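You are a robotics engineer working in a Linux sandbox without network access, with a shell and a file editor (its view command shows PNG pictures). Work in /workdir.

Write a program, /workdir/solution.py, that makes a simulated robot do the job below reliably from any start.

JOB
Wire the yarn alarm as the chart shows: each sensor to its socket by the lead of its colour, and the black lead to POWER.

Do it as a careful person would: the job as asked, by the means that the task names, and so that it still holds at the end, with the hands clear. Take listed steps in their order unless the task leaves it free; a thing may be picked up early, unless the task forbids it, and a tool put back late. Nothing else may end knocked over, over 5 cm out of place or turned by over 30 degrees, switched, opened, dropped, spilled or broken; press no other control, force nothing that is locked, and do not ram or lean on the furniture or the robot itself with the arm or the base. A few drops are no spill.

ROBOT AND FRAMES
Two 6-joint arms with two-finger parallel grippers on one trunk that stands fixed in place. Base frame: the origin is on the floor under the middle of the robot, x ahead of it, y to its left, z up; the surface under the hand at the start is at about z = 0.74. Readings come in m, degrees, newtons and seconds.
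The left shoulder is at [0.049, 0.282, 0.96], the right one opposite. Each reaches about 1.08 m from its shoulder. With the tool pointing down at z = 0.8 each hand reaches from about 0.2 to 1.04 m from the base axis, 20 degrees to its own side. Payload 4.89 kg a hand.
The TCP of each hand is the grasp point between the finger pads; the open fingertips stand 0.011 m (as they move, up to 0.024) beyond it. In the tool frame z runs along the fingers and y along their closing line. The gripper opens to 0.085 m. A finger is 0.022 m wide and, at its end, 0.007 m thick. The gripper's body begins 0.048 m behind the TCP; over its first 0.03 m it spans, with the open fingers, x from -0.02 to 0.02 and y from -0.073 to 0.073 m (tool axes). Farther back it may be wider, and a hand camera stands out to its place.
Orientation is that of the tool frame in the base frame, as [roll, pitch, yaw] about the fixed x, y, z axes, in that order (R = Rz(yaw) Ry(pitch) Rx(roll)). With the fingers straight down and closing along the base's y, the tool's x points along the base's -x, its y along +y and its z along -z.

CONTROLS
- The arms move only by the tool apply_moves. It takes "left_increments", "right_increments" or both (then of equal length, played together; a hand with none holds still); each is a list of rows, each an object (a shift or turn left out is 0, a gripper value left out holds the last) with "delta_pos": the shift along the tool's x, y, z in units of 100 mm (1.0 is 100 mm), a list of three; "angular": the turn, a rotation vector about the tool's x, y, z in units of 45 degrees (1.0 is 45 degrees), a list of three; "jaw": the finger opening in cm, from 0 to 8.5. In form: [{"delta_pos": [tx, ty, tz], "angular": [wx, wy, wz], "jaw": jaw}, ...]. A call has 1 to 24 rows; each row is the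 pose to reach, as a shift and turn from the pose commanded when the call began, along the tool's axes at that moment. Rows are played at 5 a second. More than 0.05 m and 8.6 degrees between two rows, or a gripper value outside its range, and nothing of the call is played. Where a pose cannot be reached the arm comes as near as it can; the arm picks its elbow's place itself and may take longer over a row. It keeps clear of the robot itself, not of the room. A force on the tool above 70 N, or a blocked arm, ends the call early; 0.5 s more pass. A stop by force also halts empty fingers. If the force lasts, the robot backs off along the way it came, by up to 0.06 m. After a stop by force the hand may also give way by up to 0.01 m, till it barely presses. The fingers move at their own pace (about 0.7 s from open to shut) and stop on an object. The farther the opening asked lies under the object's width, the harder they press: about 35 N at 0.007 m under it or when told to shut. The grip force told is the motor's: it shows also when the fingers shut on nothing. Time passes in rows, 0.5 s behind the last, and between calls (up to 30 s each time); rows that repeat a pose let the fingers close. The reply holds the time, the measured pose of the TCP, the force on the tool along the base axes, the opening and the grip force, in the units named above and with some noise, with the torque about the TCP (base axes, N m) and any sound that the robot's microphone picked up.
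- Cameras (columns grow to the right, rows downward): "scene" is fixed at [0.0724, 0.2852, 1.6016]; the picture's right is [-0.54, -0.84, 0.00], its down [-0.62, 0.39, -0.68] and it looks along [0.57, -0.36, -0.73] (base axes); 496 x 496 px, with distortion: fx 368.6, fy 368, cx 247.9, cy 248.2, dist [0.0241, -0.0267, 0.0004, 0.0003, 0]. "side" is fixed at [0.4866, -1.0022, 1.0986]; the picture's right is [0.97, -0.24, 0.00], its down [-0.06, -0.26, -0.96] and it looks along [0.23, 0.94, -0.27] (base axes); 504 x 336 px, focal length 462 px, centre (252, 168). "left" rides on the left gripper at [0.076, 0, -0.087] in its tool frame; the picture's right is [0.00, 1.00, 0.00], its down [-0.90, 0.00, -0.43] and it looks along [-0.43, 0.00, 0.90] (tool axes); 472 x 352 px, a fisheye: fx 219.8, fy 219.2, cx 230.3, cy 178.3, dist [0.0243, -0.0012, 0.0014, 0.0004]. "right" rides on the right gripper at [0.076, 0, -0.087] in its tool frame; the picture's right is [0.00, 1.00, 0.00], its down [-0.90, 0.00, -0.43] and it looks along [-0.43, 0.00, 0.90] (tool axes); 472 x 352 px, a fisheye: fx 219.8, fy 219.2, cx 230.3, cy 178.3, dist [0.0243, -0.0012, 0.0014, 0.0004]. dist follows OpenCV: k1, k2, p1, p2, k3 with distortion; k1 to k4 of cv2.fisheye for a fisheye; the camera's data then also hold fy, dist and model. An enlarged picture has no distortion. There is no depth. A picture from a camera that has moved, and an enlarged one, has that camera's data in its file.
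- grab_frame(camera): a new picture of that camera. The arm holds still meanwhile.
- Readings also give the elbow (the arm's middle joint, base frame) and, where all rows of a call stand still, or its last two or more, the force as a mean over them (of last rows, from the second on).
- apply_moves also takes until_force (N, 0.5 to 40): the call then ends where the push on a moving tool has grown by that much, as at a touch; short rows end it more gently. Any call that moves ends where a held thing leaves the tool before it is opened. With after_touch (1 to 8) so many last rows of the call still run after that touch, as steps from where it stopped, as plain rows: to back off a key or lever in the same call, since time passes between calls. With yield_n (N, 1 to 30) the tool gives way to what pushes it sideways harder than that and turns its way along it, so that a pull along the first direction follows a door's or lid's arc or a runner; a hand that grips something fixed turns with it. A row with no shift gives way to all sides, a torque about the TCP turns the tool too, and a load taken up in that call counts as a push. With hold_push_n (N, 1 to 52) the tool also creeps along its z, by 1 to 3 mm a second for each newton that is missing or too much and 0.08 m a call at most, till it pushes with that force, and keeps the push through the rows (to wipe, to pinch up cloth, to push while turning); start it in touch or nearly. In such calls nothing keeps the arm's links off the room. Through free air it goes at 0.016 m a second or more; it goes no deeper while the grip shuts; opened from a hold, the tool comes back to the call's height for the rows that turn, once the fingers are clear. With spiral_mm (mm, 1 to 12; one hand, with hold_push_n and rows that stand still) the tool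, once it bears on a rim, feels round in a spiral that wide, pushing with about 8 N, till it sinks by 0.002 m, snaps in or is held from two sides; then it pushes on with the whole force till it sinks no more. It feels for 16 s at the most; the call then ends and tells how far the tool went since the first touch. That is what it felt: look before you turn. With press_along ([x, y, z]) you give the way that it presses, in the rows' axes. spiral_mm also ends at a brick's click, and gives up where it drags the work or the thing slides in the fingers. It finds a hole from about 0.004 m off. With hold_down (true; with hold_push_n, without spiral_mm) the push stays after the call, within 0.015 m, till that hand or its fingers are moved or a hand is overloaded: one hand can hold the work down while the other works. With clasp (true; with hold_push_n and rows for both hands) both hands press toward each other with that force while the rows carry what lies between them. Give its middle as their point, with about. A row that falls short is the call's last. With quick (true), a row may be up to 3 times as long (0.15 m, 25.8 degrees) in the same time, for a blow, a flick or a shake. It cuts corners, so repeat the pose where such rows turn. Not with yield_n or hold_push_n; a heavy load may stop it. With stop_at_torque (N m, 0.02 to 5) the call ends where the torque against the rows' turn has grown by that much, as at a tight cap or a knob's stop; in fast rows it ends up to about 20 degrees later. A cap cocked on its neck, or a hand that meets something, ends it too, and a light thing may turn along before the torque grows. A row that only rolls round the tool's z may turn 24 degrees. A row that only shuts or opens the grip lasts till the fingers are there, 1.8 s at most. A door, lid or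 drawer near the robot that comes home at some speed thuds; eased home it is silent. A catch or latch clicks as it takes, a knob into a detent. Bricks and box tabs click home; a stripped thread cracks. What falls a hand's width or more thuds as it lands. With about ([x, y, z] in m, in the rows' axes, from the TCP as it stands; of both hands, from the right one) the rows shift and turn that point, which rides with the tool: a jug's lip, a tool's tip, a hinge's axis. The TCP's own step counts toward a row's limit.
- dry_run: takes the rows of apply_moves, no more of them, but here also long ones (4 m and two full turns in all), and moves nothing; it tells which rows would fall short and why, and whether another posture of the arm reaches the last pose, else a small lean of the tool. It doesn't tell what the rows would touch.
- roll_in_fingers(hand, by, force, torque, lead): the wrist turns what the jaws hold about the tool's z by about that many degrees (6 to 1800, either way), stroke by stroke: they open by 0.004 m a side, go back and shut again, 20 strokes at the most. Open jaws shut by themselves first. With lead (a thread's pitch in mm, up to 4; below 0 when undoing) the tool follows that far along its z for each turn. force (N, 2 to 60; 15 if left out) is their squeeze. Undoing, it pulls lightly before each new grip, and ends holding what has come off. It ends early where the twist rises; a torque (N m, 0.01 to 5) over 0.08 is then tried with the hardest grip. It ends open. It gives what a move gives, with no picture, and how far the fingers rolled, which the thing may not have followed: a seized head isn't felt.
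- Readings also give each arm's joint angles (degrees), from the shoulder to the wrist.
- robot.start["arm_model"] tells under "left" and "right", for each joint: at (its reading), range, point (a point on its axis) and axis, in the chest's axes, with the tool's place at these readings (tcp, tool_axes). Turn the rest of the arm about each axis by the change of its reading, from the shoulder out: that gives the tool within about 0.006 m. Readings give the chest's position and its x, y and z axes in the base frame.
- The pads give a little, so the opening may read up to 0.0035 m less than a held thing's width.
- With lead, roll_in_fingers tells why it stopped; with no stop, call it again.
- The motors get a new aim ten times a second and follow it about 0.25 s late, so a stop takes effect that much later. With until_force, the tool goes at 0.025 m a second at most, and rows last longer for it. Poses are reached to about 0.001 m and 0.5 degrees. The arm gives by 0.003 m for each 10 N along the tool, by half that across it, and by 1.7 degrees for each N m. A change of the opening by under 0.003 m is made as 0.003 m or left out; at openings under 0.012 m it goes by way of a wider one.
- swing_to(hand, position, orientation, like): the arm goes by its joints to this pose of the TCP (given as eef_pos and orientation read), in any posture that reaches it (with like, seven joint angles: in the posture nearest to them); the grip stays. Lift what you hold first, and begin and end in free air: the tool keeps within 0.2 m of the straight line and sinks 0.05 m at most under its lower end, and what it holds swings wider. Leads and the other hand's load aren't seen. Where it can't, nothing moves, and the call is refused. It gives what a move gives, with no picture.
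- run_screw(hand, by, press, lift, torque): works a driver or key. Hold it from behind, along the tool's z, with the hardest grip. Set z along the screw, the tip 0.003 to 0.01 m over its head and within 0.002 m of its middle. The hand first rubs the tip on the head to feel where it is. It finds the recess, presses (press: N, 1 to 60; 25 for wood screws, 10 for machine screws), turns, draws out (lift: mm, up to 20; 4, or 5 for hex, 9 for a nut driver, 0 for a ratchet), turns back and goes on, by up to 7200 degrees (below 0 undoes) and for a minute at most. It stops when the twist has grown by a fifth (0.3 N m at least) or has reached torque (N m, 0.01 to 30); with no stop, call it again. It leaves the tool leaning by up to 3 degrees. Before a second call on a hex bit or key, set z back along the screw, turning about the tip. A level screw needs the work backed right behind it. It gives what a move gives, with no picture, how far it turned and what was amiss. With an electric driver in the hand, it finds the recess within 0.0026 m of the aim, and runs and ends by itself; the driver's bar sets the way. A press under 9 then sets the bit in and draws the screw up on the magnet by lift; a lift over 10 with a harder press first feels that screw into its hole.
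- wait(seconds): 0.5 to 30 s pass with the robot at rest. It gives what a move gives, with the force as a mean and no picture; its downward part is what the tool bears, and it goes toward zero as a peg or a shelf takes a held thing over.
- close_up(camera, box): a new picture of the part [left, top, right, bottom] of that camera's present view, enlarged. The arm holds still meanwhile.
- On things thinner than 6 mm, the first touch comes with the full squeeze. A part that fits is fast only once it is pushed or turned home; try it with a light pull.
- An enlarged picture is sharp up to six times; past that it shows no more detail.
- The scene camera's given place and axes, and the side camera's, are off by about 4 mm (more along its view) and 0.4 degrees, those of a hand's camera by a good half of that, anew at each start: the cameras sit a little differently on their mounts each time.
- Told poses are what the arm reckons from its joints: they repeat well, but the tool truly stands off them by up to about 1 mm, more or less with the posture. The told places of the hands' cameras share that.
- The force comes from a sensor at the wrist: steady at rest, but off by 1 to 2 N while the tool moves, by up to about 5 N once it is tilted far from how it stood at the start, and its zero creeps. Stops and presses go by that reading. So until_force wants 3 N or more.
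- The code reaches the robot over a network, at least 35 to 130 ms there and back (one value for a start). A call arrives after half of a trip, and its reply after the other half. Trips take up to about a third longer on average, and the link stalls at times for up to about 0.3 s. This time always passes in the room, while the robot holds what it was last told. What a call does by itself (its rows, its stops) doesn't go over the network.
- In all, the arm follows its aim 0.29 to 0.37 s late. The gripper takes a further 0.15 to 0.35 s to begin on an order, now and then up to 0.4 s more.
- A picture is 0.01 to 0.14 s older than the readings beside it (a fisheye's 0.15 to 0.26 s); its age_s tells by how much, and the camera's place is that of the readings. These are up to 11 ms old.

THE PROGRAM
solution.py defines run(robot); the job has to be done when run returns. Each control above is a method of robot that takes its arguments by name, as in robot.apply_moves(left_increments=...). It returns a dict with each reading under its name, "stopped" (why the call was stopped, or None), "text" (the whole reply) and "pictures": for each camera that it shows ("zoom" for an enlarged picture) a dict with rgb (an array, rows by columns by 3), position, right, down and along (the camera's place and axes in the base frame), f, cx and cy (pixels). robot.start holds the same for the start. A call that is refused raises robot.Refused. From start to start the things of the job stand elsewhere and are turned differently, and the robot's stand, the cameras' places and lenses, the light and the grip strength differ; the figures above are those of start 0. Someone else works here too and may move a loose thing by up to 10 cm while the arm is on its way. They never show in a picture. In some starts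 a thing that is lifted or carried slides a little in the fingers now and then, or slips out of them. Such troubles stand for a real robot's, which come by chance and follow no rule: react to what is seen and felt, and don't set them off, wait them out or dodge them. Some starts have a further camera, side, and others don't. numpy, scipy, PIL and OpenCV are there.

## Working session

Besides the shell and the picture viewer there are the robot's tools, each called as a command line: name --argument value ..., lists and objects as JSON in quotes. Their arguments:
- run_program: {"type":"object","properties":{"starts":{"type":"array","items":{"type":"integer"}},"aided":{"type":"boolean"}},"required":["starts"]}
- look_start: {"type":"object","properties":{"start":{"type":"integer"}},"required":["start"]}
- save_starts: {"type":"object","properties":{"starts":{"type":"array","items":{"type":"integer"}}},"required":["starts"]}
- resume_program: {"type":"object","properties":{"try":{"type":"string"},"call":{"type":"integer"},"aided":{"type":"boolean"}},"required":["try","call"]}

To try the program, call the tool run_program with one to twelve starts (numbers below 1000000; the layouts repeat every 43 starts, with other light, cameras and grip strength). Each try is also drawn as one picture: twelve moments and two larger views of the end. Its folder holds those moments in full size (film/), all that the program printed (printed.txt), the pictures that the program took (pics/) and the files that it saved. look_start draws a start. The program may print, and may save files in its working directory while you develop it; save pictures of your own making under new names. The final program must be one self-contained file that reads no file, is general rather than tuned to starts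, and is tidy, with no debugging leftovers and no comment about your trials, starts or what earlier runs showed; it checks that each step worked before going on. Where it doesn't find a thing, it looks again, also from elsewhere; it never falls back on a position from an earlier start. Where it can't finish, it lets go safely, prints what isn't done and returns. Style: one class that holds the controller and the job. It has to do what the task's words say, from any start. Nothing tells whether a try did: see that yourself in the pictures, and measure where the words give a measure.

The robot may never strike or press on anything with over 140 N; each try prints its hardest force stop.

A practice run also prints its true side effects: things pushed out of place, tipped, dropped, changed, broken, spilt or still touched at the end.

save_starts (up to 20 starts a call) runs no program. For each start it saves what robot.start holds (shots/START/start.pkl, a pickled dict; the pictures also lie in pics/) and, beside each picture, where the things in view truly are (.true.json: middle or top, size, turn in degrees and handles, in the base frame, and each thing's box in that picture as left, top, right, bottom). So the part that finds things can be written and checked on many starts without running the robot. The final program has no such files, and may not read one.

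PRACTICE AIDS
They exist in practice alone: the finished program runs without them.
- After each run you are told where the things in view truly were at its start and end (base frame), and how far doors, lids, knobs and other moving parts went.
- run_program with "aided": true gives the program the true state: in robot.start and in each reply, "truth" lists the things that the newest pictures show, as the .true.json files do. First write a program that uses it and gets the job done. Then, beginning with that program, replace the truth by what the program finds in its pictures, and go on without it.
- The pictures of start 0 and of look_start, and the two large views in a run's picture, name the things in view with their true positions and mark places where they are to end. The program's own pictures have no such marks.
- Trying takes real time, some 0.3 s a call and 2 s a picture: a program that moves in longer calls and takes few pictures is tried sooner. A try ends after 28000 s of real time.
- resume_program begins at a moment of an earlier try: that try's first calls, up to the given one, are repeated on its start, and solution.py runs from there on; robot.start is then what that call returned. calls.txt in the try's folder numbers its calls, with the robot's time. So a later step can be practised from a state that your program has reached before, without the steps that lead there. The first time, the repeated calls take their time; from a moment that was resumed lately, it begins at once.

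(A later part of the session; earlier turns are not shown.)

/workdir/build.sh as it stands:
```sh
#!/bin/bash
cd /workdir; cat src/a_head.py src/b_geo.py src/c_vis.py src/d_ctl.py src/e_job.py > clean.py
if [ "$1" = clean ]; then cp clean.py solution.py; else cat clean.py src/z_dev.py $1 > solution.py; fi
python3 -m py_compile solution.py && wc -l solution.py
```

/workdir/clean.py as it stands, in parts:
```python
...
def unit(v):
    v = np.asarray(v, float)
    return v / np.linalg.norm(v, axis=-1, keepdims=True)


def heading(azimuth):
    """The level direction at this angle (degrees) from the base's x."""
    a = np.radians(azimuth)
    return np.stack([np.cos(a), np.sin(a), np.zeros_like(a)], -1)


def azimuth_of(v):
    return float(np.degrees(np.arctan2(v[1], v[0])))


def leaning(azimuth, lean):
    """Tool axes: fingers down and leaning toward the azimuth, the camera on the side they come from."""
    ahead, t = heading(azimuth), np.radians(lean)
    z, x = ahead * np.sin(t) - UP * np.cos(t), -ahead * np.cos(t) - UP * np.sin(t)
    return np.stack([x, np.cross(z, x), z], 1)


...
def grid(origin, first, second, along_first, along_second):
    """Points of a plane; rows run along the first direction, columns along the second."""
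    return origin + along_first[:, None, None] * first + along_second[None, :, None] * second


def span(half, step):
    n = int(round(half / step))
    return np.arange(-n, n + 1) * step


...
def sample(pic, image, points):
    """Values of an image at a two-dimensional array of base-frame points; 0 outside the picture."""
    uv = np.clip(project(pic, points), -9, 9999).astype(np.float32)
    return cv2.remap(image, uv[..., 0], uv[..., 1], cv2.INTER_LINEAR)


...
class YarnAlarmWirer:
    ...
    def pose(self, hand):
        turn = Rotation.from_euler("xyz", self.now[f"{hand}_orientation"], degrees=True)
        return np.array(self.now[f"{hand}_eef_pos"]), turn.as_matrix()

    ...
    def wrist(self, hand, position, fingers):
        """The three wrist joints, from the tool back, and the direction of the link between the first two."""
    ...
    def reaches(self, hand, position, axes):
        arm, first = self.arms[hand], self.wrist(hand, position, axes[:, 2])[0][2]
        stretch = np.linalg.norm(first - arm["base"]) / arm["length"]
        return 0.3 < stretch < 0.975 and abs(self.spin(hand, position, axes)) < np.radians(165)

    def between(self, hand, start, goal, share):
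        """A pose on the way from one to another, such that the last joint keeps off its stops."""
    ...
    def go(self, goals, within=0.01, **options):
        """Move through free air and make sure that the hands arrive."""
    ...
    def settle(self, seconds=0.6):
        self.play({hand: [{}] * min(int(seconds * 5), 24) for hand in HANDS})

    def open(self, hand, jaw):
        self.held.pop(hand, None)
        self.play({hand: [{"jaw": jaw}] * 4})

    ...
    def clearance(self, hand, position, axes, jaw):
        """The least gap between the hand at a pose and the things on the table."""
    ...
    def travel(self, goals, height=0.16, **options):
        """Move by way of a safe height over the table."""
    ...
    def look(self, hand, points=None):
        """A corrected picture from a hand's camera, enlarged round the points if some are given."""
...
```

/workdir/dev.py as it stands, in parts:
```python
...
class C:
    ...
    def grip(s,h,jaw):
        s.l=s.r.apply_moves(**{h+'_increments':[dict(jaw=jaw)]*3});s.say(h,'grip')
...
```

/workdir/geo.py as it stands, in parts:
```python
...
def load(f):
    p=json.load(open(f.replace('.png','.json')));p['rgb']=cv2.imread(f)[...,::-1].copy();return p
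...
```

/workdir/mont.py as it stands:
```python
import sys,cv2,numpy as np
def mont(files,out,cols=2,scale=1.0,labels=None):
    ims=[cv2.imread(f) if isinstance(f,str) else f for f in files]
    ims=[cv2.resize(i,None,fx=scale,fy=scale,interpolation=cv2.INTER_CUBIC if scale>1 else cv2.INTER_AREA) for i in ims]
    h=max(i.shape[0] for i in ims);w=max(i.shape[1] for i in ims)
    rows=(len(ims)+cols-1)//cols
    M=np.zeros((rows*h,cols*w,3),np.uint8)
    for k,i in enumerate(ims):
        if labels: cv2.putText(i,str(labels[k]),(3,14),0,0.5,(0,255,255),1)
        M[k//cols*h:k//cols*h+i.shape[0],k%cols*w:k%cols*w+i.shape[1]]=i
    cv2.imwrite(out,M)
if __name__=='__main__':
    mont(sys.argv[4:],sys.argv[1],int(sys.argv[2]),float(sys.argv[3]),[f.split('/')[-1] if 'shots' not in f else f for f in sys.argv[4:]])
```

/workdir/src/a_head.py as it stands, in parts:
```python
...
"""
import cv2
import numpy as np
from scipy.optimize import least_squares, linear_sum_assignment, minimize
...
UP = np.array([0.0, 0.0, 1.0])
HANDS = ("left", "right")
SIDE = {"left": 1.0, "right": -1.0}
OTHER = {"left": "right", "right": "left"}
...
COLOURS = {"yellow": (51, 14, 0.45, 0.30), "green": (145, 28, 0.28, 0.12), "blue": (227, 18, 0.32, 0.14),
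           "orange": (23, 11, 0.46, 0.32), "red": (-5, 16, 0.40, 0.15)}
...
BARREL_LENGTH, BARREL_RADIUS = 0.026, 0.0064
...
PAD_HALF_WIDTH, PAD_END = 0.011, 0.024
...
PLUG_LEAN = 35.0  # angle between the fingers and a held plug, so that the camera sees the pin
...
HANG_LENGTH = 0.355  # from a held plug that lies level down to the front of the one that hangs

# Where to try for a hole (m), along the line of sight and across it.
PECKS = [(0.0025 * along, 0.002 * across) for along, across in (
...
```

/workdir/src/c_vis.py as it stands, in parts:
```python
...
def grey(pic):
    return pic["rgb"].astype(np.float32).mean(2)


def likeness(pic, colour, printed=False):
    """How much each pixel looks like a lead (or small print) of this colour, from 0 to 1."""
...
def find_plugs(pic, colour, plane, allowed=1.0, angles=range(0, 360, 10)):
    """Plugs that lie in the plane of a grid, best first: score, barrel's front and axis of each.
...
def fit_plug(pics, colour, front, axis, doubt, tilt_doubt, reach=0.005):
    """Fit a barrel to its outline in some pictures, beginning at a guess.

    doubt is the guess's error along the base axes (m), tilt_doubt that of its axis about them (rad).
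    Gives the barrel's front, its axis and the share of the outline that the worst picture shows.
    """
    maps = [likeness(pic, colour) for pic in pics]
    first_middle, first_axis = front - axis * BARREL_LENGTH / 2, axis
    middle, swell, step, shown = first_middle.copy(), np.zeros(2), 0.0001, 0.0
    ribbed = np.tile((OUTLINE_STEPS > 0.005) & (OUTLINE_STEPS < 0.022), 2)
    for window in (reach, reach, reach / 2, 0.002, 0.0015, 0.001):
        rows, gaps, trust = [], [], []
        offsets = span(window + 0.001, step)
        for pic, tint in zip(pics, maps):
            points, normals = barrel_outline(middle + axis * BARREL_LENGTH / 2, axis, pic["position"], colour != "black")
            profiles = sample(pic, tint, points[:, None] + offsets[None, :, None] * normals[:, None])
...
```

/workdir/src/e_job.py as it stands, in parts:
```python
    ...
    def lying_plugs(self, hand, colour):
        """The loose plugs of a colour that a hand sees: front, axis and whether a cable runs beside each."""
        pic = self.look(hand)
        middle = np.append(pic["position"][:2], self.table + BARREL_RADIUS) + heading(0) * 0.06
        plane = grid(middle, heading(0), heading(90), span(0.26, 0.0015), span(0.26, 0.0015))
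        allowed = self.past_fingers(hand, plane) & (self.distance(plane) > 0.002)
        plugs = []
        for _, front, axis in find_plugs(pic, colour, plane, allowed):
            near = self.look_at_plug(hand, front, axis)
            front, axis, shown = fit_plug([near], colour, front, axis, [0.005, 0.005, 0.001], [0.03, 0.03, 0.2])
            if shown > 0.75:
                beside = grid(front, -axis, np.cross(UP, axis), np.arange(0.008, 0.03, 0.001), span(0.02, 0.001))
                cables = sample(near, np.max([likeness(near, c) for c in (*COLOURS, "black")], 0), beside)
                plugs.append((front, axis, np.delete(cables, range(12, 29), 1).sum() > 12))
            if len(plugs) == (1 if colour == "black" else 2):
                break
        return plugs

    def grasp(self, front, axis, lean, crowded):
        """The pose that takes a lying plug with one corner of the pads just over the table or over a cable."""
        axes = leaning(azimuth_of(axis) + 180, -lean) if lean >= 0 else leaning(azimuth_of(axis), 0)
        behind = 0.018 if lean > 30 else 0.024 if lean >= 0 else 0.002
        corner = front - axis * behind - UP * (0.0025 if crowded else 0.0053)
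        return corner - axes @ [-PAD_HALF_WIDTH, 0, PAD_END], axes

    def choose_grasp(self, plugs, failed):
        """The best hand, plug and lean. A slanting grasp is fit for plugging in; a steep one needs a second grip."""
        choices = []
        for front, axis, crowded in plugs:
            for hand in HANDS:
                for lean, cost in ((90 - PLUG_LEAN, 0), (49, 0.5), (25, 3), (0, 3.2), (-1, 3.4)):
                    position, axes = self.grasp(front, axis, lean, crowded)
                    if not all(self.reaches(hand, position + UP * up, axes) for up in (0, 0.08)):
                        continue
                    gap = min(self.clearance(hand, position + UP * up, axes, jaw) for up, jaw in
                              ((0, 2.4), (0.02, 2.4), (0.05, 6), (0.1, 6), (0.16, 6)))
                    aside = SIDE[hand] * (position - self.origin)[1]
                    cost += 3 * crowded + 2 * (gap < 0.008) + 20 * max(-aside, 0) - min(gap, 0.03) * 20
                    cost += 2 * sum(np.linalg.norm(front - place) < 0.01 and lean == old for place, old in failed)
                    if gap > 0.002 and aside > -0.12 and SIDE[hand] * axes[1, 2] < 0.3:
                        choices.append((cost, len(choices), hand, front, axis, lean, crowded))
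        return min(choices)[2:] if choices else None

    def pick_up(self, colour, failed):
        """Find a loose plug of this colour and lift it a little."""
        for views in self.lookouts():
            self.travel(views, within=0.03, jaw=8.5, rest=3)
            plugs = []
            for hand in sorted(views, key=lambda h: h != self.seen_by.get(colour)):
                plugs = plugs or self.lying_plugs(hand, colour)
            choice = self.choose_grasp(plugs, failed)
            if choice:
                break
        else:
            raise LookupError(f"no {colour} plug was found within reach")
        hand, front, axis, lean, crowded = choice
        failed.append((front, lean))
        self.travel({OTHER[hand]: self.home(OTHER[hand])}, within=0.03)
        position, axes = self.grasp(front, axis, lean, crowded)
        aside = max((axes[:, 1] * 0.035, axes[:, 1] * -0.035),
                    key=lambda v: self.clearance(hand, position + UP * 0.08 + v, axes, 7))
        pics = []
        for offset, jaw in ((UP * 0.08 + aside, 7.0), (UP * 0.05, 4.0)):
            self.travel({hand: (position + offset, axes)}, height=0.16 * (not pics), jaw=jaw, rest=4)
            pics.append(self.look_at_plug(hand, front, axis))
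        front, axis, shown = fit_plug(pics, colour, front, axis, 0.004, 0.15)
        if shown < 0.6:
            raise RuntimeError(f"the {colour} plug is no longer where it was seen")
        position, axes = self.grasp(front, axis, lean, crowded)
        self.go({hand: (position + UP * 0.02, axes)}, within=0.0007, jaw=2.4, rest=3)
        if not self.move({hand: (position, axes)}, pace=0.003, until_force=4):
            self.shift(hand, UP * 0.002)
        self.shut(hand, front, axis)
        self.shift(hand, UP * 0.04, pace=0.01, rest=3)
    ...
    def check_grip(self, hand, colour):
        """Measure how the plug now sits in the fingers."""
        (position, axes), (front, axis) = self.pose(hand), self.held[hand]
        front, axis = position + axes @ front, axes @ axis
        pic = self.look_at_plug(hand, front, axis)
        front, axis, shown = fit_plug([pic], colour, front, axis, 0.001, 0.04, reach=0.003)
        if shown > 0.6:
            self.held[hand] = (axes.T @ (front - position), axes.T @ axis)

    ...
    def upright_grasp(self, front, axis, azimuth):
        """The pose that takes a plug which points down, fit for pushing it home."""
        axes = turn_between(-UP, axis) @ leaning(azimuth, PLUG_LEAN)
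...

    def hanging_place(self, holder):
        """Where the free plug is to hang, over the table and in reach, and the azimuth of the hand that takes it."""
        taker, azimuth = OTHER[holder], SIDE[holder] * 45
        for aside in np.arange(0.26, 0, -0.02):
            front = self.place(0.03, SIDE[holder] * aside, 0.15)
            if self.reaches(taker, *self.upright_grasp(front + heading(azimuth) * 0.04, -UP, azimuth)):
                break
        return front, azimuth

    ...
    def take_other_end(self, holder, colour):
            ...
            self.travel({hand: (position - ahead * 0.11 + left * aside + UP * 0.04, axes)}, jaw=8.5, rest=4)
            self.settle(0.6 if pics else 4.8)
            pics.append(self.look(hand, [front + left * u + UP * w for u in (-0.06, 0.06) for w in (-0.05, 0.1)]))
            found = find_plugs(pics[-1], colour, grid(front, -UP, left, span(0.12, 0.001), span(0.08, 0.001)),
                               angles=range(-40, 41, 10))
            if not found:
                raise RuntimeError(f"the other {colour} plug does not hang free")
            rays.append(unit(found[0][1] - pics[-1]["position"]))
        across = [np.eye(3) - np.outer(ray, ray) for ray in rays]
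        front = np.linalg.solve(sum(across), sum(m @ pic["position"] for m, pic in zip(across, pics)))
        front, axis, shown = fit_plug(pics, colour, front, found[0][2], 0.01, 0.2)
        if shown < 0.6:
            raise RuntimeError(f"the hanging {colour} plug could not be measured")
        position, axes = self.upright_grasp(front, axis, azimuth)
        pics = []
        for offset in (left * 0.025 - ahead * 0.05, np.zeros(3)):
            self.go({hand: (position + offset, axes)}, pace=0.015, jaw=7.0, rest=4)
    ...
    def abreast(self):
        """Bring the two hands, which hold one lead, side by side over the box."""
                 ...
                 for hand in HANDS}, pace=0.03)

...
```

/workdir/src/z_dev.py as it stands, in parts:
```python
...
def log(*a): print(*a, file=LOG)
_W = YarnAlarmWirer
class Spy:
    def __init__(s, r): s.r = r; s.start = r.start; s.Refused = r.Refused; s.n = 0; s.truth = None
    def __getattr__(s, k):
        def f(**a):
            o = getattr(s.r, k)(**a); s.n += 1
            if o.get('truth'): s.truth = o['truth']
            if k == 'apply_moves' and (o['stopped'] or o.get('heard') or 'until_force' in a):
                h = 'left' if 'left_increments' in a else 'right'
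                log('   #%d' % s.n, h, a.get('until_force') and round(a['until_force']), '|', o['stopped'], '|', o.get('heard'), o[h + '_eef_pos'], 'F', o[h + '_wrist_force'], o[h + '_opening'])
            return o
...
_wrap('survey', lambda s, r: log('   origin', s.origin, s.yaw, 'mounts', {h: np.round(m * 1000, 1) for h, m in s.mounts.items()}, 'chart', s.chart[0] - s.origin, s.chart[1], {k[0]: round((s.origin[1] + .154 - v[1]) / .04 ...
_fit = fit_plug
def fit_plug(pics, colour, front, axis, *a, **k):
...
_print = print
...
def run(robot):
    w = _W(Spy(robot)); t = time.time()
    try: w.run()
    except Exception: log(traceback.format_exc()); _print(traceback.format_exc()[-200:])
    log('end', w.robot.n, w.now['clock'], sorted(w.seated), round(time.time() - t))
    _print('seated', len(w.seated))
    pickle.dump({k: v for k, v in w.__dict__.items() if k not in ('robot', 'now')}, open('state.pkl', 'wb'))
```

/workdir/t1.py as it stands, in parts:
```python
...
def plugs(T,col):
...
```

View /workdir/v/a.png

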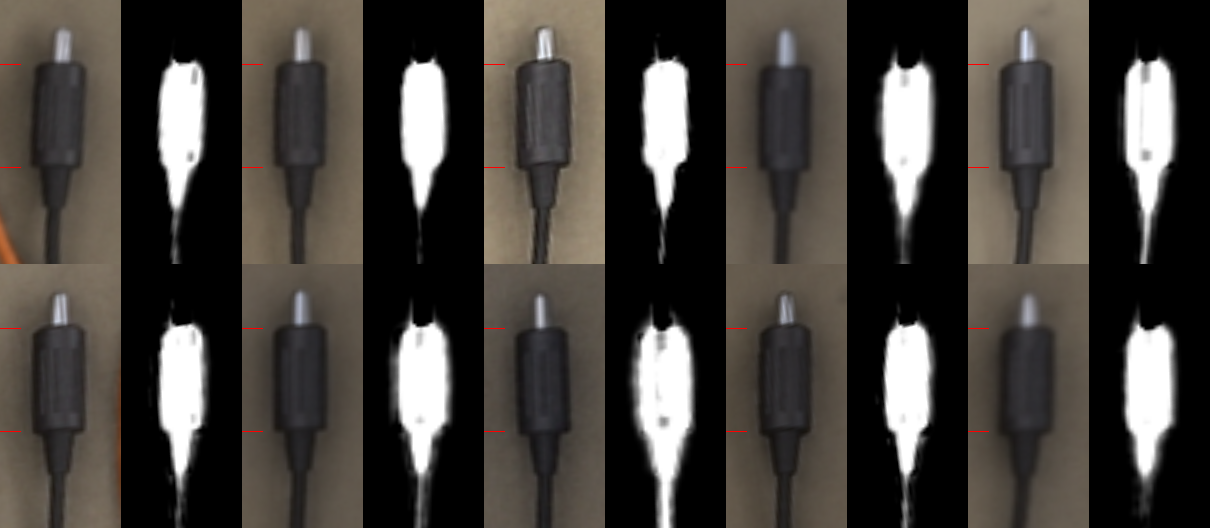

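```bash
cd /workdir && python3 - <<'EOF'
s=open('src/c_vis.py').read()
s=s.replace('''    maps = [likeness(pic, colour) for pic in pics]
    first_middle''','''    maps = [-1.5 * np.log(grey(pic) + 10) if colour == "black" else likeness(pic, colour) for pic in pics]
    first_middle''')
open('src/c_vis.py','w').write(s)
s=open('src/e_job.py').read()
a=s.index('                beside = grid(front');b=s.index('            if len(plugs) ==')
s=s[:a]+'''                beside = grid(front, -axis, np.cross(UP, axis), np.arange(0.013, 0.026, 0.001), span(0.021, 0.001))
                others = [likeness(near, c) for c in (*COLOURS, "black") if c != "black" or colour != "black"]
                cables = cv2.erode(sample(near, np.max(others, 0), beside), np.ones((2, 2)))
                plugs.append((front, axis, np.delete(cables, range(12, 32), 1).sum() > 6))
'''+s[b:]
a=s.index('    def grasp(self');b=s.index('    def pick_up')
s=s[:a]+'''    def grasp(self, front, axis, lean, way, crowded):
        """The pose that takes a lying plug with one corner of the pads just over the table or over a cable.

        The fingers lean toward the pin if way is 1, and toward the cable if it is -1.
        """
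        axes = leaning(azimuth_of(-way * axis), -lean)
        corner = front - axis * (BARREL_LENGTH / 2 + way * (0.005 if lean else PAD_HALF_WIDTH))
        return corner - UP * (0.0025 if crowded else 0.0053) - axes @ [-PAD_HALF_WIDTH, 0, PAD_END], axes

    def choose_grasp(self, plugs, failed):
        """The best hand, plug and grasp. Only a flat grasp is fit for plugging in; others need a second grip."""
        choices = []
        for (front, axis, crowded), hand, (lean, way, cost) in product(plugs, HANDS, GRASPS):
            position, axes = self.grasp(front, axis, lean, way, crowded)
            if not all(self.reaches(hand, position + UP * up, axes) for up in (0, 0.1)):
                continue
            gap = min(self.clearance(hand, position + UP * up, axes, jaw) for up, jaw in
                      ((0, 2.4), (0.02, 2.4), (0.05, 4), (0.1, 7), (0.16, 7)))
            aside = SIDE[hand] * (self.wrist(hand, position, axes[:, 2])[0][0] - self.origin)[1]
            cost += 3 * crowded + 2 * (gap < 0.008) + 20 * max(-aside, 0) - min(gap, 0.03) * 20
            cost += 2 * sum(np.linalg.norm(front - place) < 0.01 and (lean, way) == old for place, old in failed)
            if gap > 0.002 and aside > -0.1:
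                choices.append((cost, len(choices), hand, front, axis, (lean, way, crowded)))
        return min(choices)[2:] if choices else None

'''+s[b:]
s=s.replace('''        hand, front, axis, lean, crowded = choice
        failed.append((front, lean))''','''        hand, front, axis, manner = choice
        failed.append((front, manner[:2]))''').replace('self.grasp(front, axis, lean, crowded)','self.grasp(front, axis, *manner)')
s=s.replace('fit_plug(pics, colour, front, axis, 0.004, 0.15)','fit_plug(pics, colour, front, axis, [0.004, 0.004, 0.001], [0.03, 0.03, 0.1])')
s=s.replace('''        if shown > 0.6:
            self.held[hand]''','''        if shown > (0.35 if colour == "black" else 0.6):
            self.held[hand]''')
a=s.index('    def hanging_place');b=s.index('        across = [np.eye(3)')
s=s[:a]+'''    def hanging_poses(self, holder):
        """Where the free plug is to hang, over the table and in reach, and the holder's pose for that."""
        taker, side, (front, axis) = OTHER[holder], SIDE[holder], self.held[holder]
        axes = leaning(side * 90, PLUG_LEAN - 90) if axis[0] > 0 else leaning(-side * 45, 45)
        rise = UP * (HANG_LENGTH + 0.04 * max((axes @ axis)[2], 0)) + axes @ axis * [0.075, 0.075, 0] - axes @ front
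        for aside, ahead in product(np.arange(0.26, 0, -0.02), (0.03, 0.0)):
            place = self.place(ahead, side * aside, 0.13)
            beyond = self.upright_grasp(place + heading(side * 45) * 0.04, -UP, side * 45)
            if self.reaches(taker, *beyond) and self.reaches(holder, place + rise, axes):
                break
        return place, (place + rise, axes)

    def hang(self, holder):
        """Raise one plug till the other hangs free; a second hand that holds that one lets it go."""
        taker, azimuth, (place, top) = OTHER[holder], SIDE[holder] * 45, self.hanging_poses(holder)
        if taker in self.held:
            position, axes = self.upright_grasp(place, -UP, azimuth)
            self.abreast()
            self.go({holder: top, taker: (position - heading(azimuth) * 0.07 + UP * 0.05, axes)}, pace=0.03)
            self.open(taker, 8.5)
        else:
            above = np.append(self.pose(holder)[0][:2], top[0][2])
            above = next((p for p in np.linspace(above, top[0], 8) if self.reaches(holder, p, top[1])), top[0])
            self.go({holder: (above, top[1])}, pace=0.025)
            self.go({holder: top}, pace=0.015)
        return place, azimuth

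    def take_other_end(self, holder, colour):
        """Let the lead hang from the holder and take its free plug with the other hand."""
        hand, (front, azimuth) = OTHER[holder], self.hang(holder)
        position, axes = self.upright_grasp(front, -UP, azimuth)
        ahead, left, pics, rays = heading(azimuth), heading(azimuth + 90), [], []
        for aside in (-0.03, 0.03):
            self.travel({hand: (position - ahead * 0.11 + left * aside + UP * 0.04, axes)}, jaw=8.5, rest=4)
            if not pics:
                self.settle(3.0)
            plane = grid(front, -UP, left, span(0.13, 0.001), span(0.1, 0.001))
            pics.append(self.look(hand, [front + UP * 0.11, front - UP * 0.09]))
            found = find_plugs(pics[-1], colour, plane, angles=range(-40, 41, 10))
            if not found:
                raise RuntimeError(f"the other {colour} plug does not hang free")
            rays.append(unit(found[0][1] - pics[-1]["position"]))
'''+s[b:]
open('src/e_job.py','w').write(s)
s=open('src/a_head.py').read()
s=s.replace('import cv2\n','from itertools import product\n\nimport cv2\n')
s=s.replace('# Where to try for a hole','''# Grasps of a lying plug: the fingers' lean (degrees), toward its pin (1) or its cable (-1), and a cost.
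GRASPS = ((90 - PLUG_LEAN, 1, 0.0), (49, 1, 0.5), (25, 1, 3.0), (0, 1, 3.2), (0, -1, 3.4), (25, -1, 3.4), (45, -1, 3.6))

# Where to try for a hole''')
open('src/a_head.py','w').write(s)
s=open('src/z_dev.py').read()
s=s.replace("o = getattr(s.r, k)(**a); s.n += 1","t = time.time(); o = getattr(s.r, k)(**a); s.n += 1; T[k] = T.get(k, 0) + time.time() - t")
s=s.replace("_W = Yarn","T = {}\n_W = Yarn").replace("round(time.time() - t))","round(time.time() - t), {k: round(v) for k, v in T.items()}, 'cpu', round(time.process_time()))")
s=s.replace("except Exception: log(traceback.format_exc()); _print(traceback.format_exc()[-200:])","except LookupError as e: log('LOOKUP', e if type(e) is LookupError else traceback.format_exc())\n    except Exception: log(traceback.format_exc())")
s=s.replace("_fit = fit_plug","""_move = _W.move
def move(s, goals, *a, **k):
    if s.origin is not None:
        for h, g in goals.items():
            st = s.pose(h); c = [s.clearance(h, *s.between(h, st, g, u), s.now[h + '_opening'] * 100) for u in np.linspace(0, 1, 9)]
            if min(c) < min(.01, c[0] - .002, c[-1] - .002) or min(c) < 0: log('   TIGHT #%d' % s.robot.n, h, np.round(np.array(c) * 1000))
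    r = _move(s, goals, *a, **k)
    for h, g in goals.items():
        e = s.pose(h)[0] - g[0]
        if r and np.linalg.norm(e) > .003 and 'until_force' not in k: log('   SHORT #%d' % s.robot.n, h, np.round(e * 1000, 1))
    return r
_W.move = move
_fit = fit_plug""")
open('src/z_dev.py','w').write(s)
EOF
./build.sh
```

```text
1054 solution.py
```

run_program --starts '[0,30,11]' --aided true

```text
start 0: the program ran to its end; ended at 109 s after 59 calls; force stops 0; side effects: ya yellow lead a is still touched; ya yellow lead is still touched; picture: runs/012_start0/film.png
truly, at the start (base frame, m): red lead middle [0.678, -0.447, 0.743]; red plug middle [0.628, -0.349, 0.746], turned -171.0 degrees; red plug middle [0.674, -0.337, 0.746], turned 38.0 degrees; yellow lead middle [0.772, 0.394, 0.744]; yellow plug middle [0.746, 0.288, 0.747], turned -134.0 degrees; yellow plug middle [0.795, 0.286, 0.747], turned -20.0 degrees; blue lead middle [0.611, 0.335, 0.743]; blue plug middle [0.61, 0.226, 0.746], turned -174.0 degrees; blue plug middle [0.657, 0.236, 0.746], turned 20.0 degrees; green lead middle [0.784, 0.296, 0.743]; green plug middle [0.798, 0.187, 0.746], turned 26.0 degrees; green plug middle [0.843, 0.203, 0.746], turned 47.0 degrees; orange lead middle [0.752, -0.344, 0.743]; orange plug middle [0.684, -0.258, 0.746], turned -161.0 degrees; orange plug middle [0.727, -0.238, 0.746], turned -174.0 degrees; power lead middle [0.842, -0.413, 0.742]
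truly, at the end (base frame, m): red lead middle [0.678, -0.447, 0.743]; red plug middle [0.628, -0.349, 0.746], turned -171.0 degrees; red plug middle [0.674, -0.337, 0.746], turned 38.0 degrees; yellow lead middle [0.708, 0.207, 1.075]; yellow plug middle [0.709, 0.146, 1.227], turned -138.0 degrees; yellow plug middle [0.72, 0.212, 0.884], turned 82.0 degrees; blue lead middle [0.611, 0.335, 0.743]; blue plug middle [0.61, 0.226, 0.746], turned -174.0 degrees; blue plug middle [0.657, 0.236, 0.746], turned 20.0 degrees; green lead middle [0.782, 0.296, 0.743]; green plug middle [0.797, 0.189, 0.747], turned 33.0 degrees; green plug middle [0.843, 0.203, 0.746], turned -169.0 degrees; orange lead middle [0.752, -0.344, 0.743]; orange plug middle [0.684, -0.258, 0.746], turned -161.0 degrees; orange plug middle [0.727, -0.238, 0.746], turned -174.0 degrees; power lead middle [0.842, -0.413, 0.742]
yellow lead: the hanging yellow plug does not keep still
seated 0

start 30: the program ran to its end; ended at 136 s after 73 calls; force stops 0; side effects: ya yellow lead b is still touched; picture: runs/012_start30/film.png
truly, at the start (base frame, m): red lead middle [0.754, -0.256, 0.743]; red plug middle [0.729, -0.149, 0.746], turned 176.0 degrees; red plug middle [0.777, -0.149, 0.746], turned 21.0 degrees; yellow lead middle [1.032, 0.36, 0.743]; yellow plug middle [0.952, 0.284, 0.746], turned 133.0 degrees; yellow plug middle [0.992, 0.257, 0.746], turned 139.0 degrees; blue lead middle [0.731, 0.457, 0.743]; blue plug middle [0.721, 0.348, 0.746], turned 179.0 degrees; blue plug middle [0.768, 0.354, 0.746], turned 15.0 degrees; green lead middle [0.843, 0.506, 0.743]; green plug middle [0.845, 0.396, 0.746], turned 18.0 degrees; green plug middle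 [0.891, 0.408, 0.746], turned 174.0 degrees; orange lead middle [0.831, -0.314, 0.743]; orange plug middle [0.825, -0.205, 0.746], turned 164.0 degrees; orange plug middle [0.872, -0.212, 0.746], turned 151.0 degrees; power lead middle [0.925, -0.248, 0.742]
truly, at the end (base frame, m): red lead middle [0.754, -0.256, 0.743]; red plug middle [0.729, -0.149, 0.746], turned 176.0 degrees; red plug middle [0.777, -0.149, 0.746], turned 21.0 degrees; yellow lead middle [0.823, -0.126, 1.07]; yellow plug middle [0.825, -0.125, 0.899], turned 44.0 degrees; yellow plug middle [0.812, -0.096, 1.228], turned 0.0 degrees; blue lead middle [0.731, 0.457, 0.743]; blue plug middle [0.721, 0.348, 0.746], turned 179.0 degrees; blue plug middle [0.768, 0.354, 0.746], turned 15.0 degrees; green lead middle [0.843, 0.506, 0.743]; green plug middle [0.845, 0.396, 0.746], turned 18.0 degrees; green plug middle [0.891, 0.408, 0.746], turned 174.0 degrees; orange lead middle [0.831, -0.314, 0.743]; orange plug middle [0.825, -0.205, 0.746], turned 164.0 degrees; orange plug middle [0.872, -0.212, 0.746], turned 151.0 degrees; power lead middle [0.925, -0.248, 0.742]
yellow lead: the hanging yellow plug could not be measured
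seated 0

start 11: the program ran to its end; ended at 299 s after 165 calls; force stops 0; side effects: ya green lead a is still touched; ya green lead b is still touched; picture: runs/012_start11/film.png
truly, at the start (base frame, m): red lead middle [0.66, -0.321, 0.743]; red plug middle [0.623, -0.222, 0.746], turned 41.0 degrees; red plug middle [0.669, -0.209, 0.746], turned 107.0 degrees; yellow lead middle [0.842, 0.288, 0.743]; yellow plug middle [0.829, 0.18, 0.746], turned 173.0 degrees; yellow plug middle [0.877, 0.185, 0.746], turned 179.0 degrees; blue lead middle [0.647, 0.385, 0.743]; blue plug middle [0.614, 0.281, 0.746], turned 168.0 degrees; blue plug middle [0.662, 0.277, 0.746], turned 3.0 degrees; green lead middle [0.786, 0.392, 0.743]; green plug middle [0.734, 0.295, 0.746], turned -12.0 degrees; green plug middle [0.78, 0.282, 0.746], turned 147.0 degrees; orange lead middle [0.681, -0.383, 0.744]; orange plug middle [0.658, -0.275, 0.746], turned -180.0 degrees; orange plug middle [0.706, -0.277, 0.746], turned 178.0 degrees; power lead middle [0.86, -0.379, 0.742]
truly, at the end (base frame, m): red lead middle [0.66, -0.321, 0.743]; red plug middle [0.623, -0.222, 0.746], turned 41.0 degrees; red plug middle [0.669, -0.209, 0.746], turned 107.0 degrees; yellow lead middle [0.739, 0.066, 0.894]; yellow plug middle [0.791, 0.068, 0.801], turned 64.0 degrees; yellow plug middle [0.679, 0.109, 0.791], turned 162.0 degrees; blue lead middle [0.647, 0.385, 0.743]; blue plug middle [0.614, 0.281, 0.746], turned 168.0 degrees; blue plug middle [0.662, 0.277, 0.746], turned 3.0 degrees; green lead middle [0.798, 0.041, 0.923]; green plug middle [0.74, 0.122, 0.95], turned 146.0 degrees; green plug middle [0.798, -0.066, 0.815], turned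 39.0 degrees; orange lead middle [0.681, -0.383, 0.744]; orange plug middle [0.658, -0.275, 0.746], turned -180.0 degrees; orange plug middle [0.706, -0.277, 0.746], turned 178.0 degrees; power lead middle [0.86, -0.379, 0.742]
green lead: the green plug does not snap into its sensor
seated 2
```

```bash
cd /workdir; for s in 0 30; do tail -n +5 runs/012_start$s/log.txt | cut -c1-170; done; tail -n +5 runs/012_start11/log.txt | cut -c1-170;  python3 mont.py v/a.png 6 0.66 $(ls runs/012_start0/pics/*.png | tail -3) $(ls runs/012_start30/pics/*.png | tail -3)
```

```text
#30 t=58 pick_up yellow
      fit 1 moved [ 2.2 -1.   0. ] turn 7.3 shown 1.00 [0.7945 0.2748 0.7458] [-0.0466 -0.9989 -0.0004]
      fit 1 moved [-0.1 -1.5  0.1] turn 1.8 shown 1.00 [0.7464 0.2771 0.7458] [-0.032  -0.9995  0.0027]
   plugs [([0.115, 0.326, 0.006], -93, True), ([0.067, 0.328, 0.006], -92, False)] -> ('left', array([0.067, 0.328, 0.006]), (55.0, 1, np.False_))
      fit 2 moved [-0.9 -1.   0.2] turn 1.0 shown 1.00 [0.7456 0.2762 0.7461] [-0.033  -0.9993 -0.0148]
   #44 left 4 | None | None [0.7467, 0.3076, 0.7646] F [0.5, 0.4, 1.0] 0.0244
      fit 1 moved [-0.3 -0.2 -0.3] turn 1.1 shown 1.00 [0.7452 0.2759 0.7848] [-0.0287 -0.999  -0.0351]
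   #47 grip left [ 2.5  0.3 37.1] ang 33.1 ok 0.0127 est-true(tool) [0.  0.5 1.4] tilt 89 est 2.0
#47 t=83 take_other_end left yellow
      fit 2 moved [ 6.8  4.5 -2.2] turn 5.4 shown 0.96 [0.7126 0.21   0.8727] [-0.0533 -0.0771 -0.9956]
      fit 2 moved [14.3  9.4 -7. ] turn 7.2 shown 0.43 [0.7269 0.2194 0.8657] [-0.1418 -0.1637 -0.9763]
!! yellow lead: the hanging yellow plug does not keep still
LOOKUP stop
end 59 109.2 [] 200 {'apply_moves': 137, 'grab_frame': 7, 'close_up': 46} cpu 11
#30 t=57 pick_up yellow
      fit 1 moved [0.8 1.8 0.1] turn 3.6 shown 1.00 [0.945  0.2755 0.747 ] [-0.5531 -0.8331 -0.0002]
      fit 1 moved [-0.1  0.8  0.1] turn 3.5 shown 1.00 [0.9846 0.2489 0.747 ] [-0.5527 -0.8334 -0.0009]
   plugs [([0.167, 0.176, 0.006], -124, False), ([0.206, 0.149, 0.006], -124, False)] -> ('left', array([0.167, 0.176, 0.006]), (25, -1, np.False_))
      fit 2 moved [ 0.6 -0.3 -0.3] turn 0.1 shown 1.00 [0.9457 0.2751 0.7466] [-0.5548 -0.832  -0.0018]
   #44 left 4 | None | None [0.9501, 0.2819, 0.7673] F [-0.5, -0.3, 0.6] 0.0244
      fit 1 moved [ 0.1 -0.1  0.1] turn 0.6 shown 0.93 [0.9456 0.2751 0.7869] [-0.5486 -0.8361  0.006 ]
   #47 grip left [-16.    0.1  15.2] ang -115.3 POOR 0.0128 est-true(tool) [-0.  -0.5  0.2] tilt 90 est 0.3
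#47 t=82 take_other_end left yellow
      fit 2 moved [ 8.4  9.5 -4.7] turn 7.7 shown 1.00 [0.7862 0.2575 0.8585] [ 0.0003 -0.0681 -0.9977]
      fit 2 moved [ 2.3  2.  -0.8] turn 2.8 shown 1.00 [0.7885 0.2595 0.8577] [ 0.0317 -0.0307 -0.999 ]
      fit 1 moved [-0.4 -0.1 -0.3] turn 2.8 shown 1.00 [0.7885 0.259  0.8574] [-0.0139 -0.0113 -0.9998]
   #64 grip right [11.   0.3 31.6] ang 36.3 ok 0.0128 est-true(tool) [-0.1 -0.3  0.8] tilt 3 est 89.0
#64 t=115 take_other_end right yellow
#64 t=115 abreast
      fit 2 moved [ 29.1 -23.4  -9.7] turn 36.4 shown 0.29 [ 0.8497 -0.1523  0.8853] [ 0.0535 -0.8388 -0.5418]
!! yellow lead: the hanging yellow plug could not be measured
LOOKUP stop
end 73 136.3 [] 263 {'apply_moves': 195, 'grab_frame': 6, 'close_up': 51} cpu 12
   origin [0.6785 0.0006 0.7405] 0.061956416589595165 mounts {'left': array([ 0.7,  2.1,  2.3, -5.3,  4.1, -5. ]), 'right': array([ 1.5, -0.9, -1.3, -0.5, -2.5,  1.2])} c
#30 t=58 pick_up yellow
      fit 1 moved [-0.1  1.5 -0. ] turn 3.7 shown 1.00 [0.8296 0.1702 0.7468] [ 0.1101 -0.9939 -0.0027]
      fit 1 moved [-0.7  2.  -0. ] turn 4.1 shown 1.00 [0.877  0.1751 0.7468] [ 0.1032 -0.9947 -0.0021]
   plugs [([0.151, 0.17, 0.006], -84, False), ([0.199, 0.175, 0.006], -84, False)] -> ('left', array([0.199, 0.175, 0.006]), (55.0, 1, np.False_))
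      fit 2 moved [-0.2 -0.2 -1.7] turn 0.3 shown 1.00 [0.8768 0.1749 0.7451] [ 0.1056 -0.9944 -0.0057]
   #43 left 4 | None | None [0.8734, 0.2059, 0.7633] F [-1.1, -1.1, 1.8] 0.0243
      fit 1 moved [-0.1 -0.4  0. ] turn 0.7 shown 0.96 [0.8761 0.1743 0.7851] [ 0.1146 -0.9934 -0.0098]
   #46 grip left [ 3.3  0.2 36.2] ang 34.4 ok 0.0128 est-true(tool) [-1.7  1.2  0.7] tilt 90 est 0.6
#46 t=81 take_other_end left yellow
      fit 2 moved [ 1.5  4.6 -2. ] turn 9.5 shown 1.00 [0.71   0.2544 0.8714] [-0.0415 -0.1026 -0.9939]
      fit 2 moved [ 0.3  0.3 -0.2] turn 4.7 shown 1.00 [0.7104 0.2547 0.8712] [ 0.0141 -0.0419 -0.999 ]
      fit 1 moved [-0.7  1.  -0.4] turn 1.0 shown 0.89 [0.7097 0.2557 0.8708] [ 0.03   -0.041  -0.9987]
   #61 grip right [10.6  1.2 32. ] ang 34.6 ok 0.0128 est-true(tool) [-0.1  0.5 -0.9] tilt 3 est 87.1
#61 t=110 plug_in_next yellow
#61 t=110 abreast
      fit 1 moved [-0.3  0.3 -0.6] turn 2.6 shown 0.93 [0.7901 0.0683 0.8199] [-0.0136  0.0395 -0.9991]
   #66 grip right [11.1  1.5 32.3] ang 35.1 ok 0.0128 est-true(tool) [ 0.6  1.  -0.3] tilt 1 est 87.6
#66 t=122 push_home right ('yellow', 'sensor') 10.0
   #70 right 6 | None | None [0.7807, 0.0672, 0.8321] F [-1.2, 0.2, 4.2] 0.0128
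      height 9.1
      height 9.1
   TIGHT #70 right [17. 14. 10.  7.  3.  0. -3. -4. -4.]
   #71 right 18 | stopped in row 10 (right hand): the force on the tool changed by as much as was asked; the commanded pose now lies on the row's line, as far along as th
#71 t=132 let_go right
#75 t=140 plug_in_next yellow
      fit 1 moved [-0.2  0.4 -0.8] turn 1.2 shown 0.86 [0.678  0.1111 0.8092] [ 0.     -0.0215 -0.9998]
   #78 grip left [ 3.9  0.5 36.7] ang 34.2 ok 0.0128 est-true(tool) [-0.1  0.3 -0.1] tilt 1 est 88.8
#78 t=145 push_home left ('yellow', 'socket') -10.0
   #82 left 6 | stopped in row 8 (left hand): the force on the tool changed by as much as was asked; the commanded pose now lies on the row's line, as far along as the to
      height 11.5
   #87 left 6 | stopped in row 7 (left hand): the force on the tool changed by as much as was asked; the commanded pose now lies on the row's line, as far along as the to
      height 12.6
   #92 left 6 | stopped in row 7 (left hand): the force on the tool changed by as much as was asked; the commanded pose now lies on the row's line, as far along as the to
      height 13.3
   #97 left 6 | stopped in row 7 (left hand): the force on the tool changed by as much as was asked; the commanded pose now lies on the row's line, as far along as the to
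      height 13.3
   #100 left 6 | stopped in row 7 (left hand): the force on the tool changed by as much as was asked; the commanded pose now lies on the row's line, as far along as the t
      height 12.2
   #103 left 6 | stopped in row 7 (left hand): the force on the tool changed by as much as was asked; the commanded pose now lies on the row's line, as far along as the t
      height 13.2
   #108 left 6 | stopped in row 7 (left hand): the force on the tool changed by as much as was asked; the commanded pose now lies on the row's line, as far along as the t
      height 13.5
   #113 left 6 | stopped in row 6 (left hand): the force on the tool changed by as much as was asked; the commanded pose now lies on the row's line, as far along as the t
      height 13.3
   #118 left 6 | stopped in row 8 (left hand): the force on the tool changed by as much as was asked; the commanded pose now lies on the row's line, as far along as the t
      height 8.9
      height 8.9
   TIGHT #118 left [17. 13. 10.  7.  3. -0. -4. -4. -4.]
   #119 left 23 | stopped in row 11 (left hand): the force on the tool changed by as much as was asked; the commanded pose now lies on the row's line, as far along as the
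      height -2.0
   TIGHT #119 left [ 6.  4.  2. -0. -2. -4. -4. -4. -4.]
   #120 left 33 | None | snap [0.6629, 0.1109, 0.8062] F [-1.1, 3.3, 20.6] 0.0128
   SHORT #121 left [ 0.4 -1.  -8.1]
#122 t=220 let_go left
#126 t=227 pick_up green
      fit 1 moved [1.8 0.3 0.1] turn 4.2 shown 1.00 [0.7308 0.2861 0.7469] [-0.2717 -0.9624  0.0008]
      fit 1 moved [2.7 0.9 0.1] turn 4.5 shown 1.00 [0.7767 0.2732 0.747 ] [-0.2675 -0.9636  0.0009]
   plugs [([0.052, 0.285, 0.006], -106, False), ([0.098, 0.273, 0.007], -106, False)] -> ('left', array([0.052, 0.285, 0.006]), (55.0, 1, np.False_))
      fit 2 moved [-0.3  0.3  0. ] turn 0.1 shown 1.00 [0.7305 0.2864 0.7469] [-0.2701 -0.9628 -0.0003]
   #138 left 4 | None | None [0.7391, 0.3166, 0.7643] F [-0.6, 0.3, 1.6] 0.024
      fit 1 moved [-0.6  0.1 -0.4] turn 0.7 shown 0.96 [0.7299 0.2863 0.7863] [-0.2605 -0.9654 -0.0106]
   #141 grip left [ 3.6  0.6 36. ] ang 34.7 ok 0.0128 est-true(tool) [-0.7  0.8 -1.6] tilt 90 est 0.6
#141 t=250 take_other_end left green
   SHORT #145 right [ 1.2  0.1 -3.5]
      fit 2 moved [-6.8 -5.7  5.2] turn 5.9 shown 1.00 [0.7101 0.2642 0.8694] [-0.039  -0.0945 -0.9948]
      fit 2 moved [16.2 10.5 -8.4] turn 2.2 shown 0.71 [0.7263 0.2746 0.861 ] [-0.0747 -0.1056 -0.9916]
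      fit 1 moved [ 0.5 -0.5  0. ] turn 0.0 shown 0.04 [0.727 0.274 0.861] [-0.0723 -0.108  -0.9915]
   #156 grip right [10.5  0.  31.1] ang 34.6 ok 0.0128 est-true(tool) [11.9 -0.8  3. ] tilt 3 est 82.5
#156 t=279 plug_in_next green
#156 t=279 abreast
      fit 1 moved [0. 0. 0.] turn 0.0 shown 0.00 [ 0.7908 -0.0672  0.8206] [ 0.0038 -0.0052 -1.    ]
   #161 grip right [10.5  0.  31.1] ang 34.6 ok 0.0128 est-true(tool) [11.5 -0.8  3.5] tilt 5 est 89.6
#161 t=290 push_home right ('green', 'sensor') 10.0
   #163 right 6 | None | None [0.7818, -0.0692, 0.8274] F [-1.1, 0.4, -1.4] 0.0128
      height 5.6
      height 5.6
   TIGHT #163 right [12. 10.  7.  4.  1. -2. -4. -4. -4.]
   #164 right 24 | None | None [0.782, -0.069, 0.8162] F [-4.9, -1.6, 19.1] 0.0128
      height -5.4
   TIGHT #164 right [ 1. -0. -2. -3. -4. -4. -4. -4. -4.]
   #165 right 12 | stopped in row 5 (right hand): the force on the tool changed by as much as was asked; the commanded pose now lies on the row's line, as far along as th
!! green lead: the green plug does not snap into its sensor
LOOKUP stop
end 165 299.3 [('yellow', 'sensor'), ('yellow', 'socket')] 570 {'apply_moves': 476, 'grab_frame': 7, 'close_up': 71} cpu 18
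```

View /workdir/v/a.png

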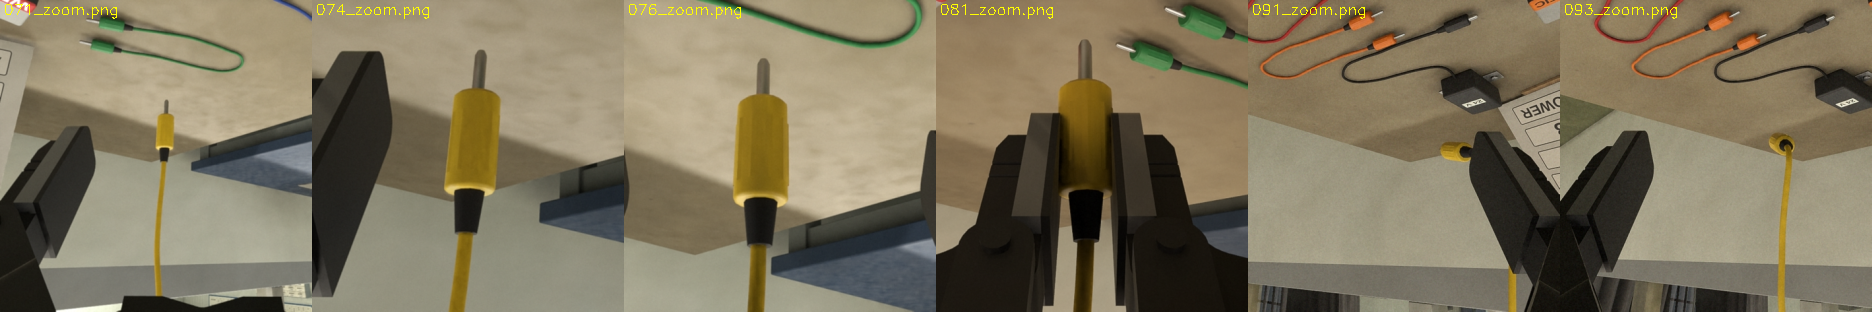

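View /workdir/runs/012_start11/film.png

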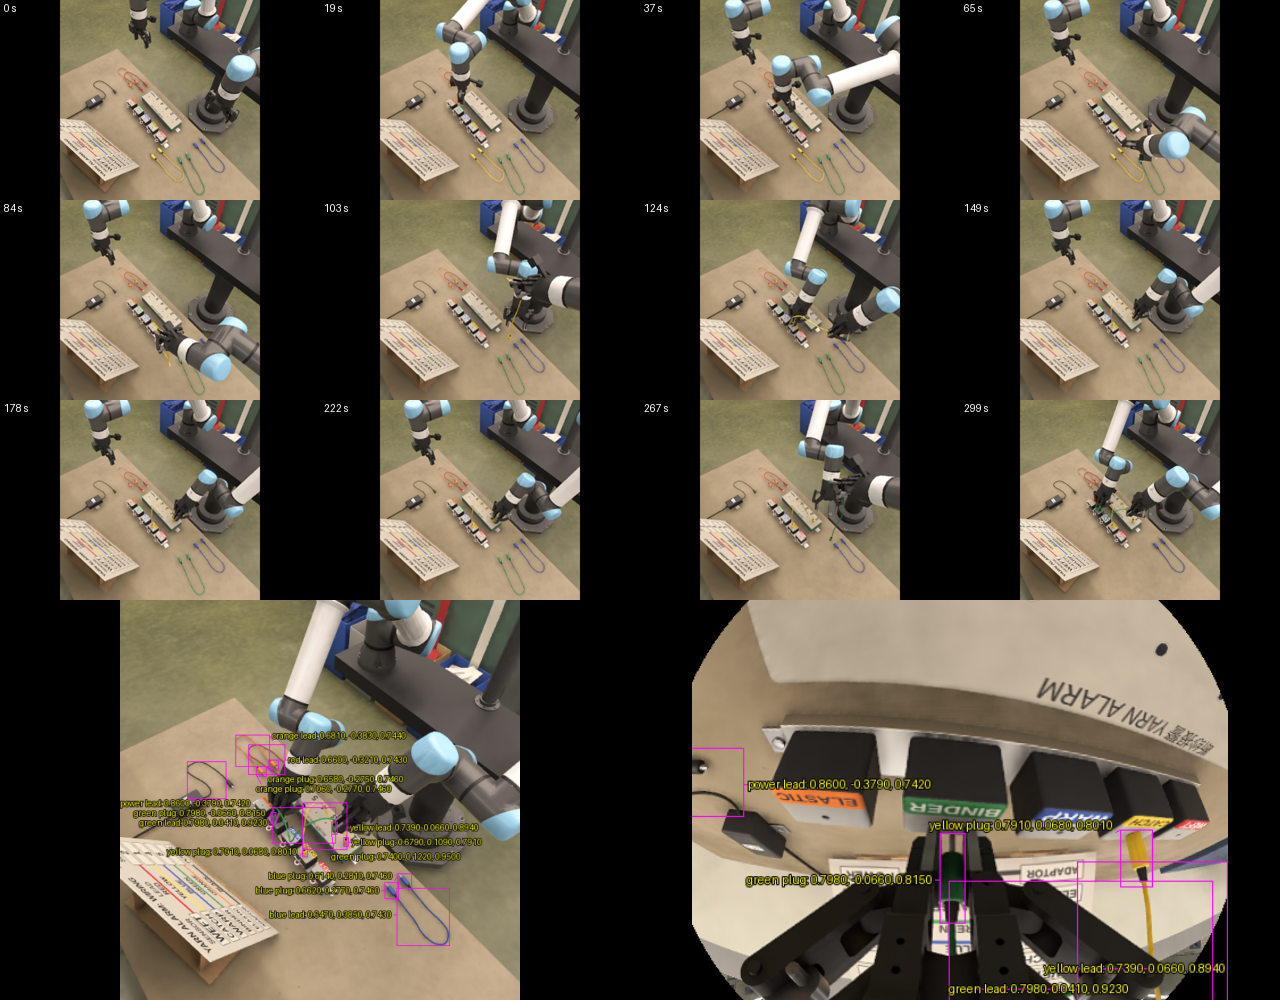

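```bash
cd /workdir
cat > src/x1.py <<'EOF'

def revive(robot, run, **over):
    st = pickle.load(open(f'/workdir/runs/{run}/state.pkl', 'rb')); w = _W.__new__(_W); w.__dict__.update(st); w.__dict__.update(over)
    w.robot = Spy(robot); w.now = robot.wait(seconds=.5); return w
def run(robot):
    w = revive(robot, '012_start30')
    for i in range(24):
        r = robot.grab_frame(camera='left')
        log(w.now['clock'], [(t['centre'], t['tilt']) for t in r['truth'] if t['name'] == 'yellow plug'])
        if i % 4 == 3: w.now = robot.wait(seconds=3.)
EOF
./build.sh src/x1.py; python3 mont.py v/a.png 4 0.8 $(ls runs/012_start11/pics/*.png | tail -25 | sed -n '1p;2p;3p;24p') runs/012_start30/film/*1[012]*; ls runs/012_start30/film; grep -n "#71 \|#82 \|#87 \|#100 \|#118 \|#119 " runs/012_start11/log.txt | grep -v TIGHT | sed 's/stopped in row.*|\(.*|\)/\1/' | cut -c1-200
```

```text
1064 solution.py
00_0s.png
01_12s.png
02_26s.png
03_39s.png
04_54s.png
05_67s.png
06_73s.png
07_85s.png
08_100s.png
09_112s.png
10_126s.png
11_136s.png
28:   #71 right 18 | stopped in row 10 (right hand): the force on the tool changed by as much as was asked; the commanded pose now lies on the row's line, as far along as the tool got | snap [0.7816, 
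29:#71 t=132 let_go right
34:   #82 left 6 | stopped in row 8 (left hand): the force on the tool changed by as much as was asked; the commanded pose now lies on the row's line, as far along as the tool got | None [0.6612, 0.11
36:   #87 left 6 | stopped in row 7 (left hand): the force on the tool changed by as much as was asked; the commanded pose now lies on the row's line, as far along as the tool got | None [0.663, 0.112
42:   #100 left 6 | stopped in row 7 (left hand): the force on the tool changed by as much as was asked; the commanded pose now lies on the row's line, as far along as the tool got | None [0.6613, 0.1
50:   #118 left 6 | stopped in row 8 (left hand): the force on the tool changed by as much as was asked; the commanded pose now lies on the row's line, as far along as the tool got | None [0.6633, 0.1
54:   #119 left 23 | stopped in row 11 (left hand): the force on the tool changed by as much as was asked; the commanded pose now lies on the row's line, as far along as the tool got | None [0.663, 0.
```

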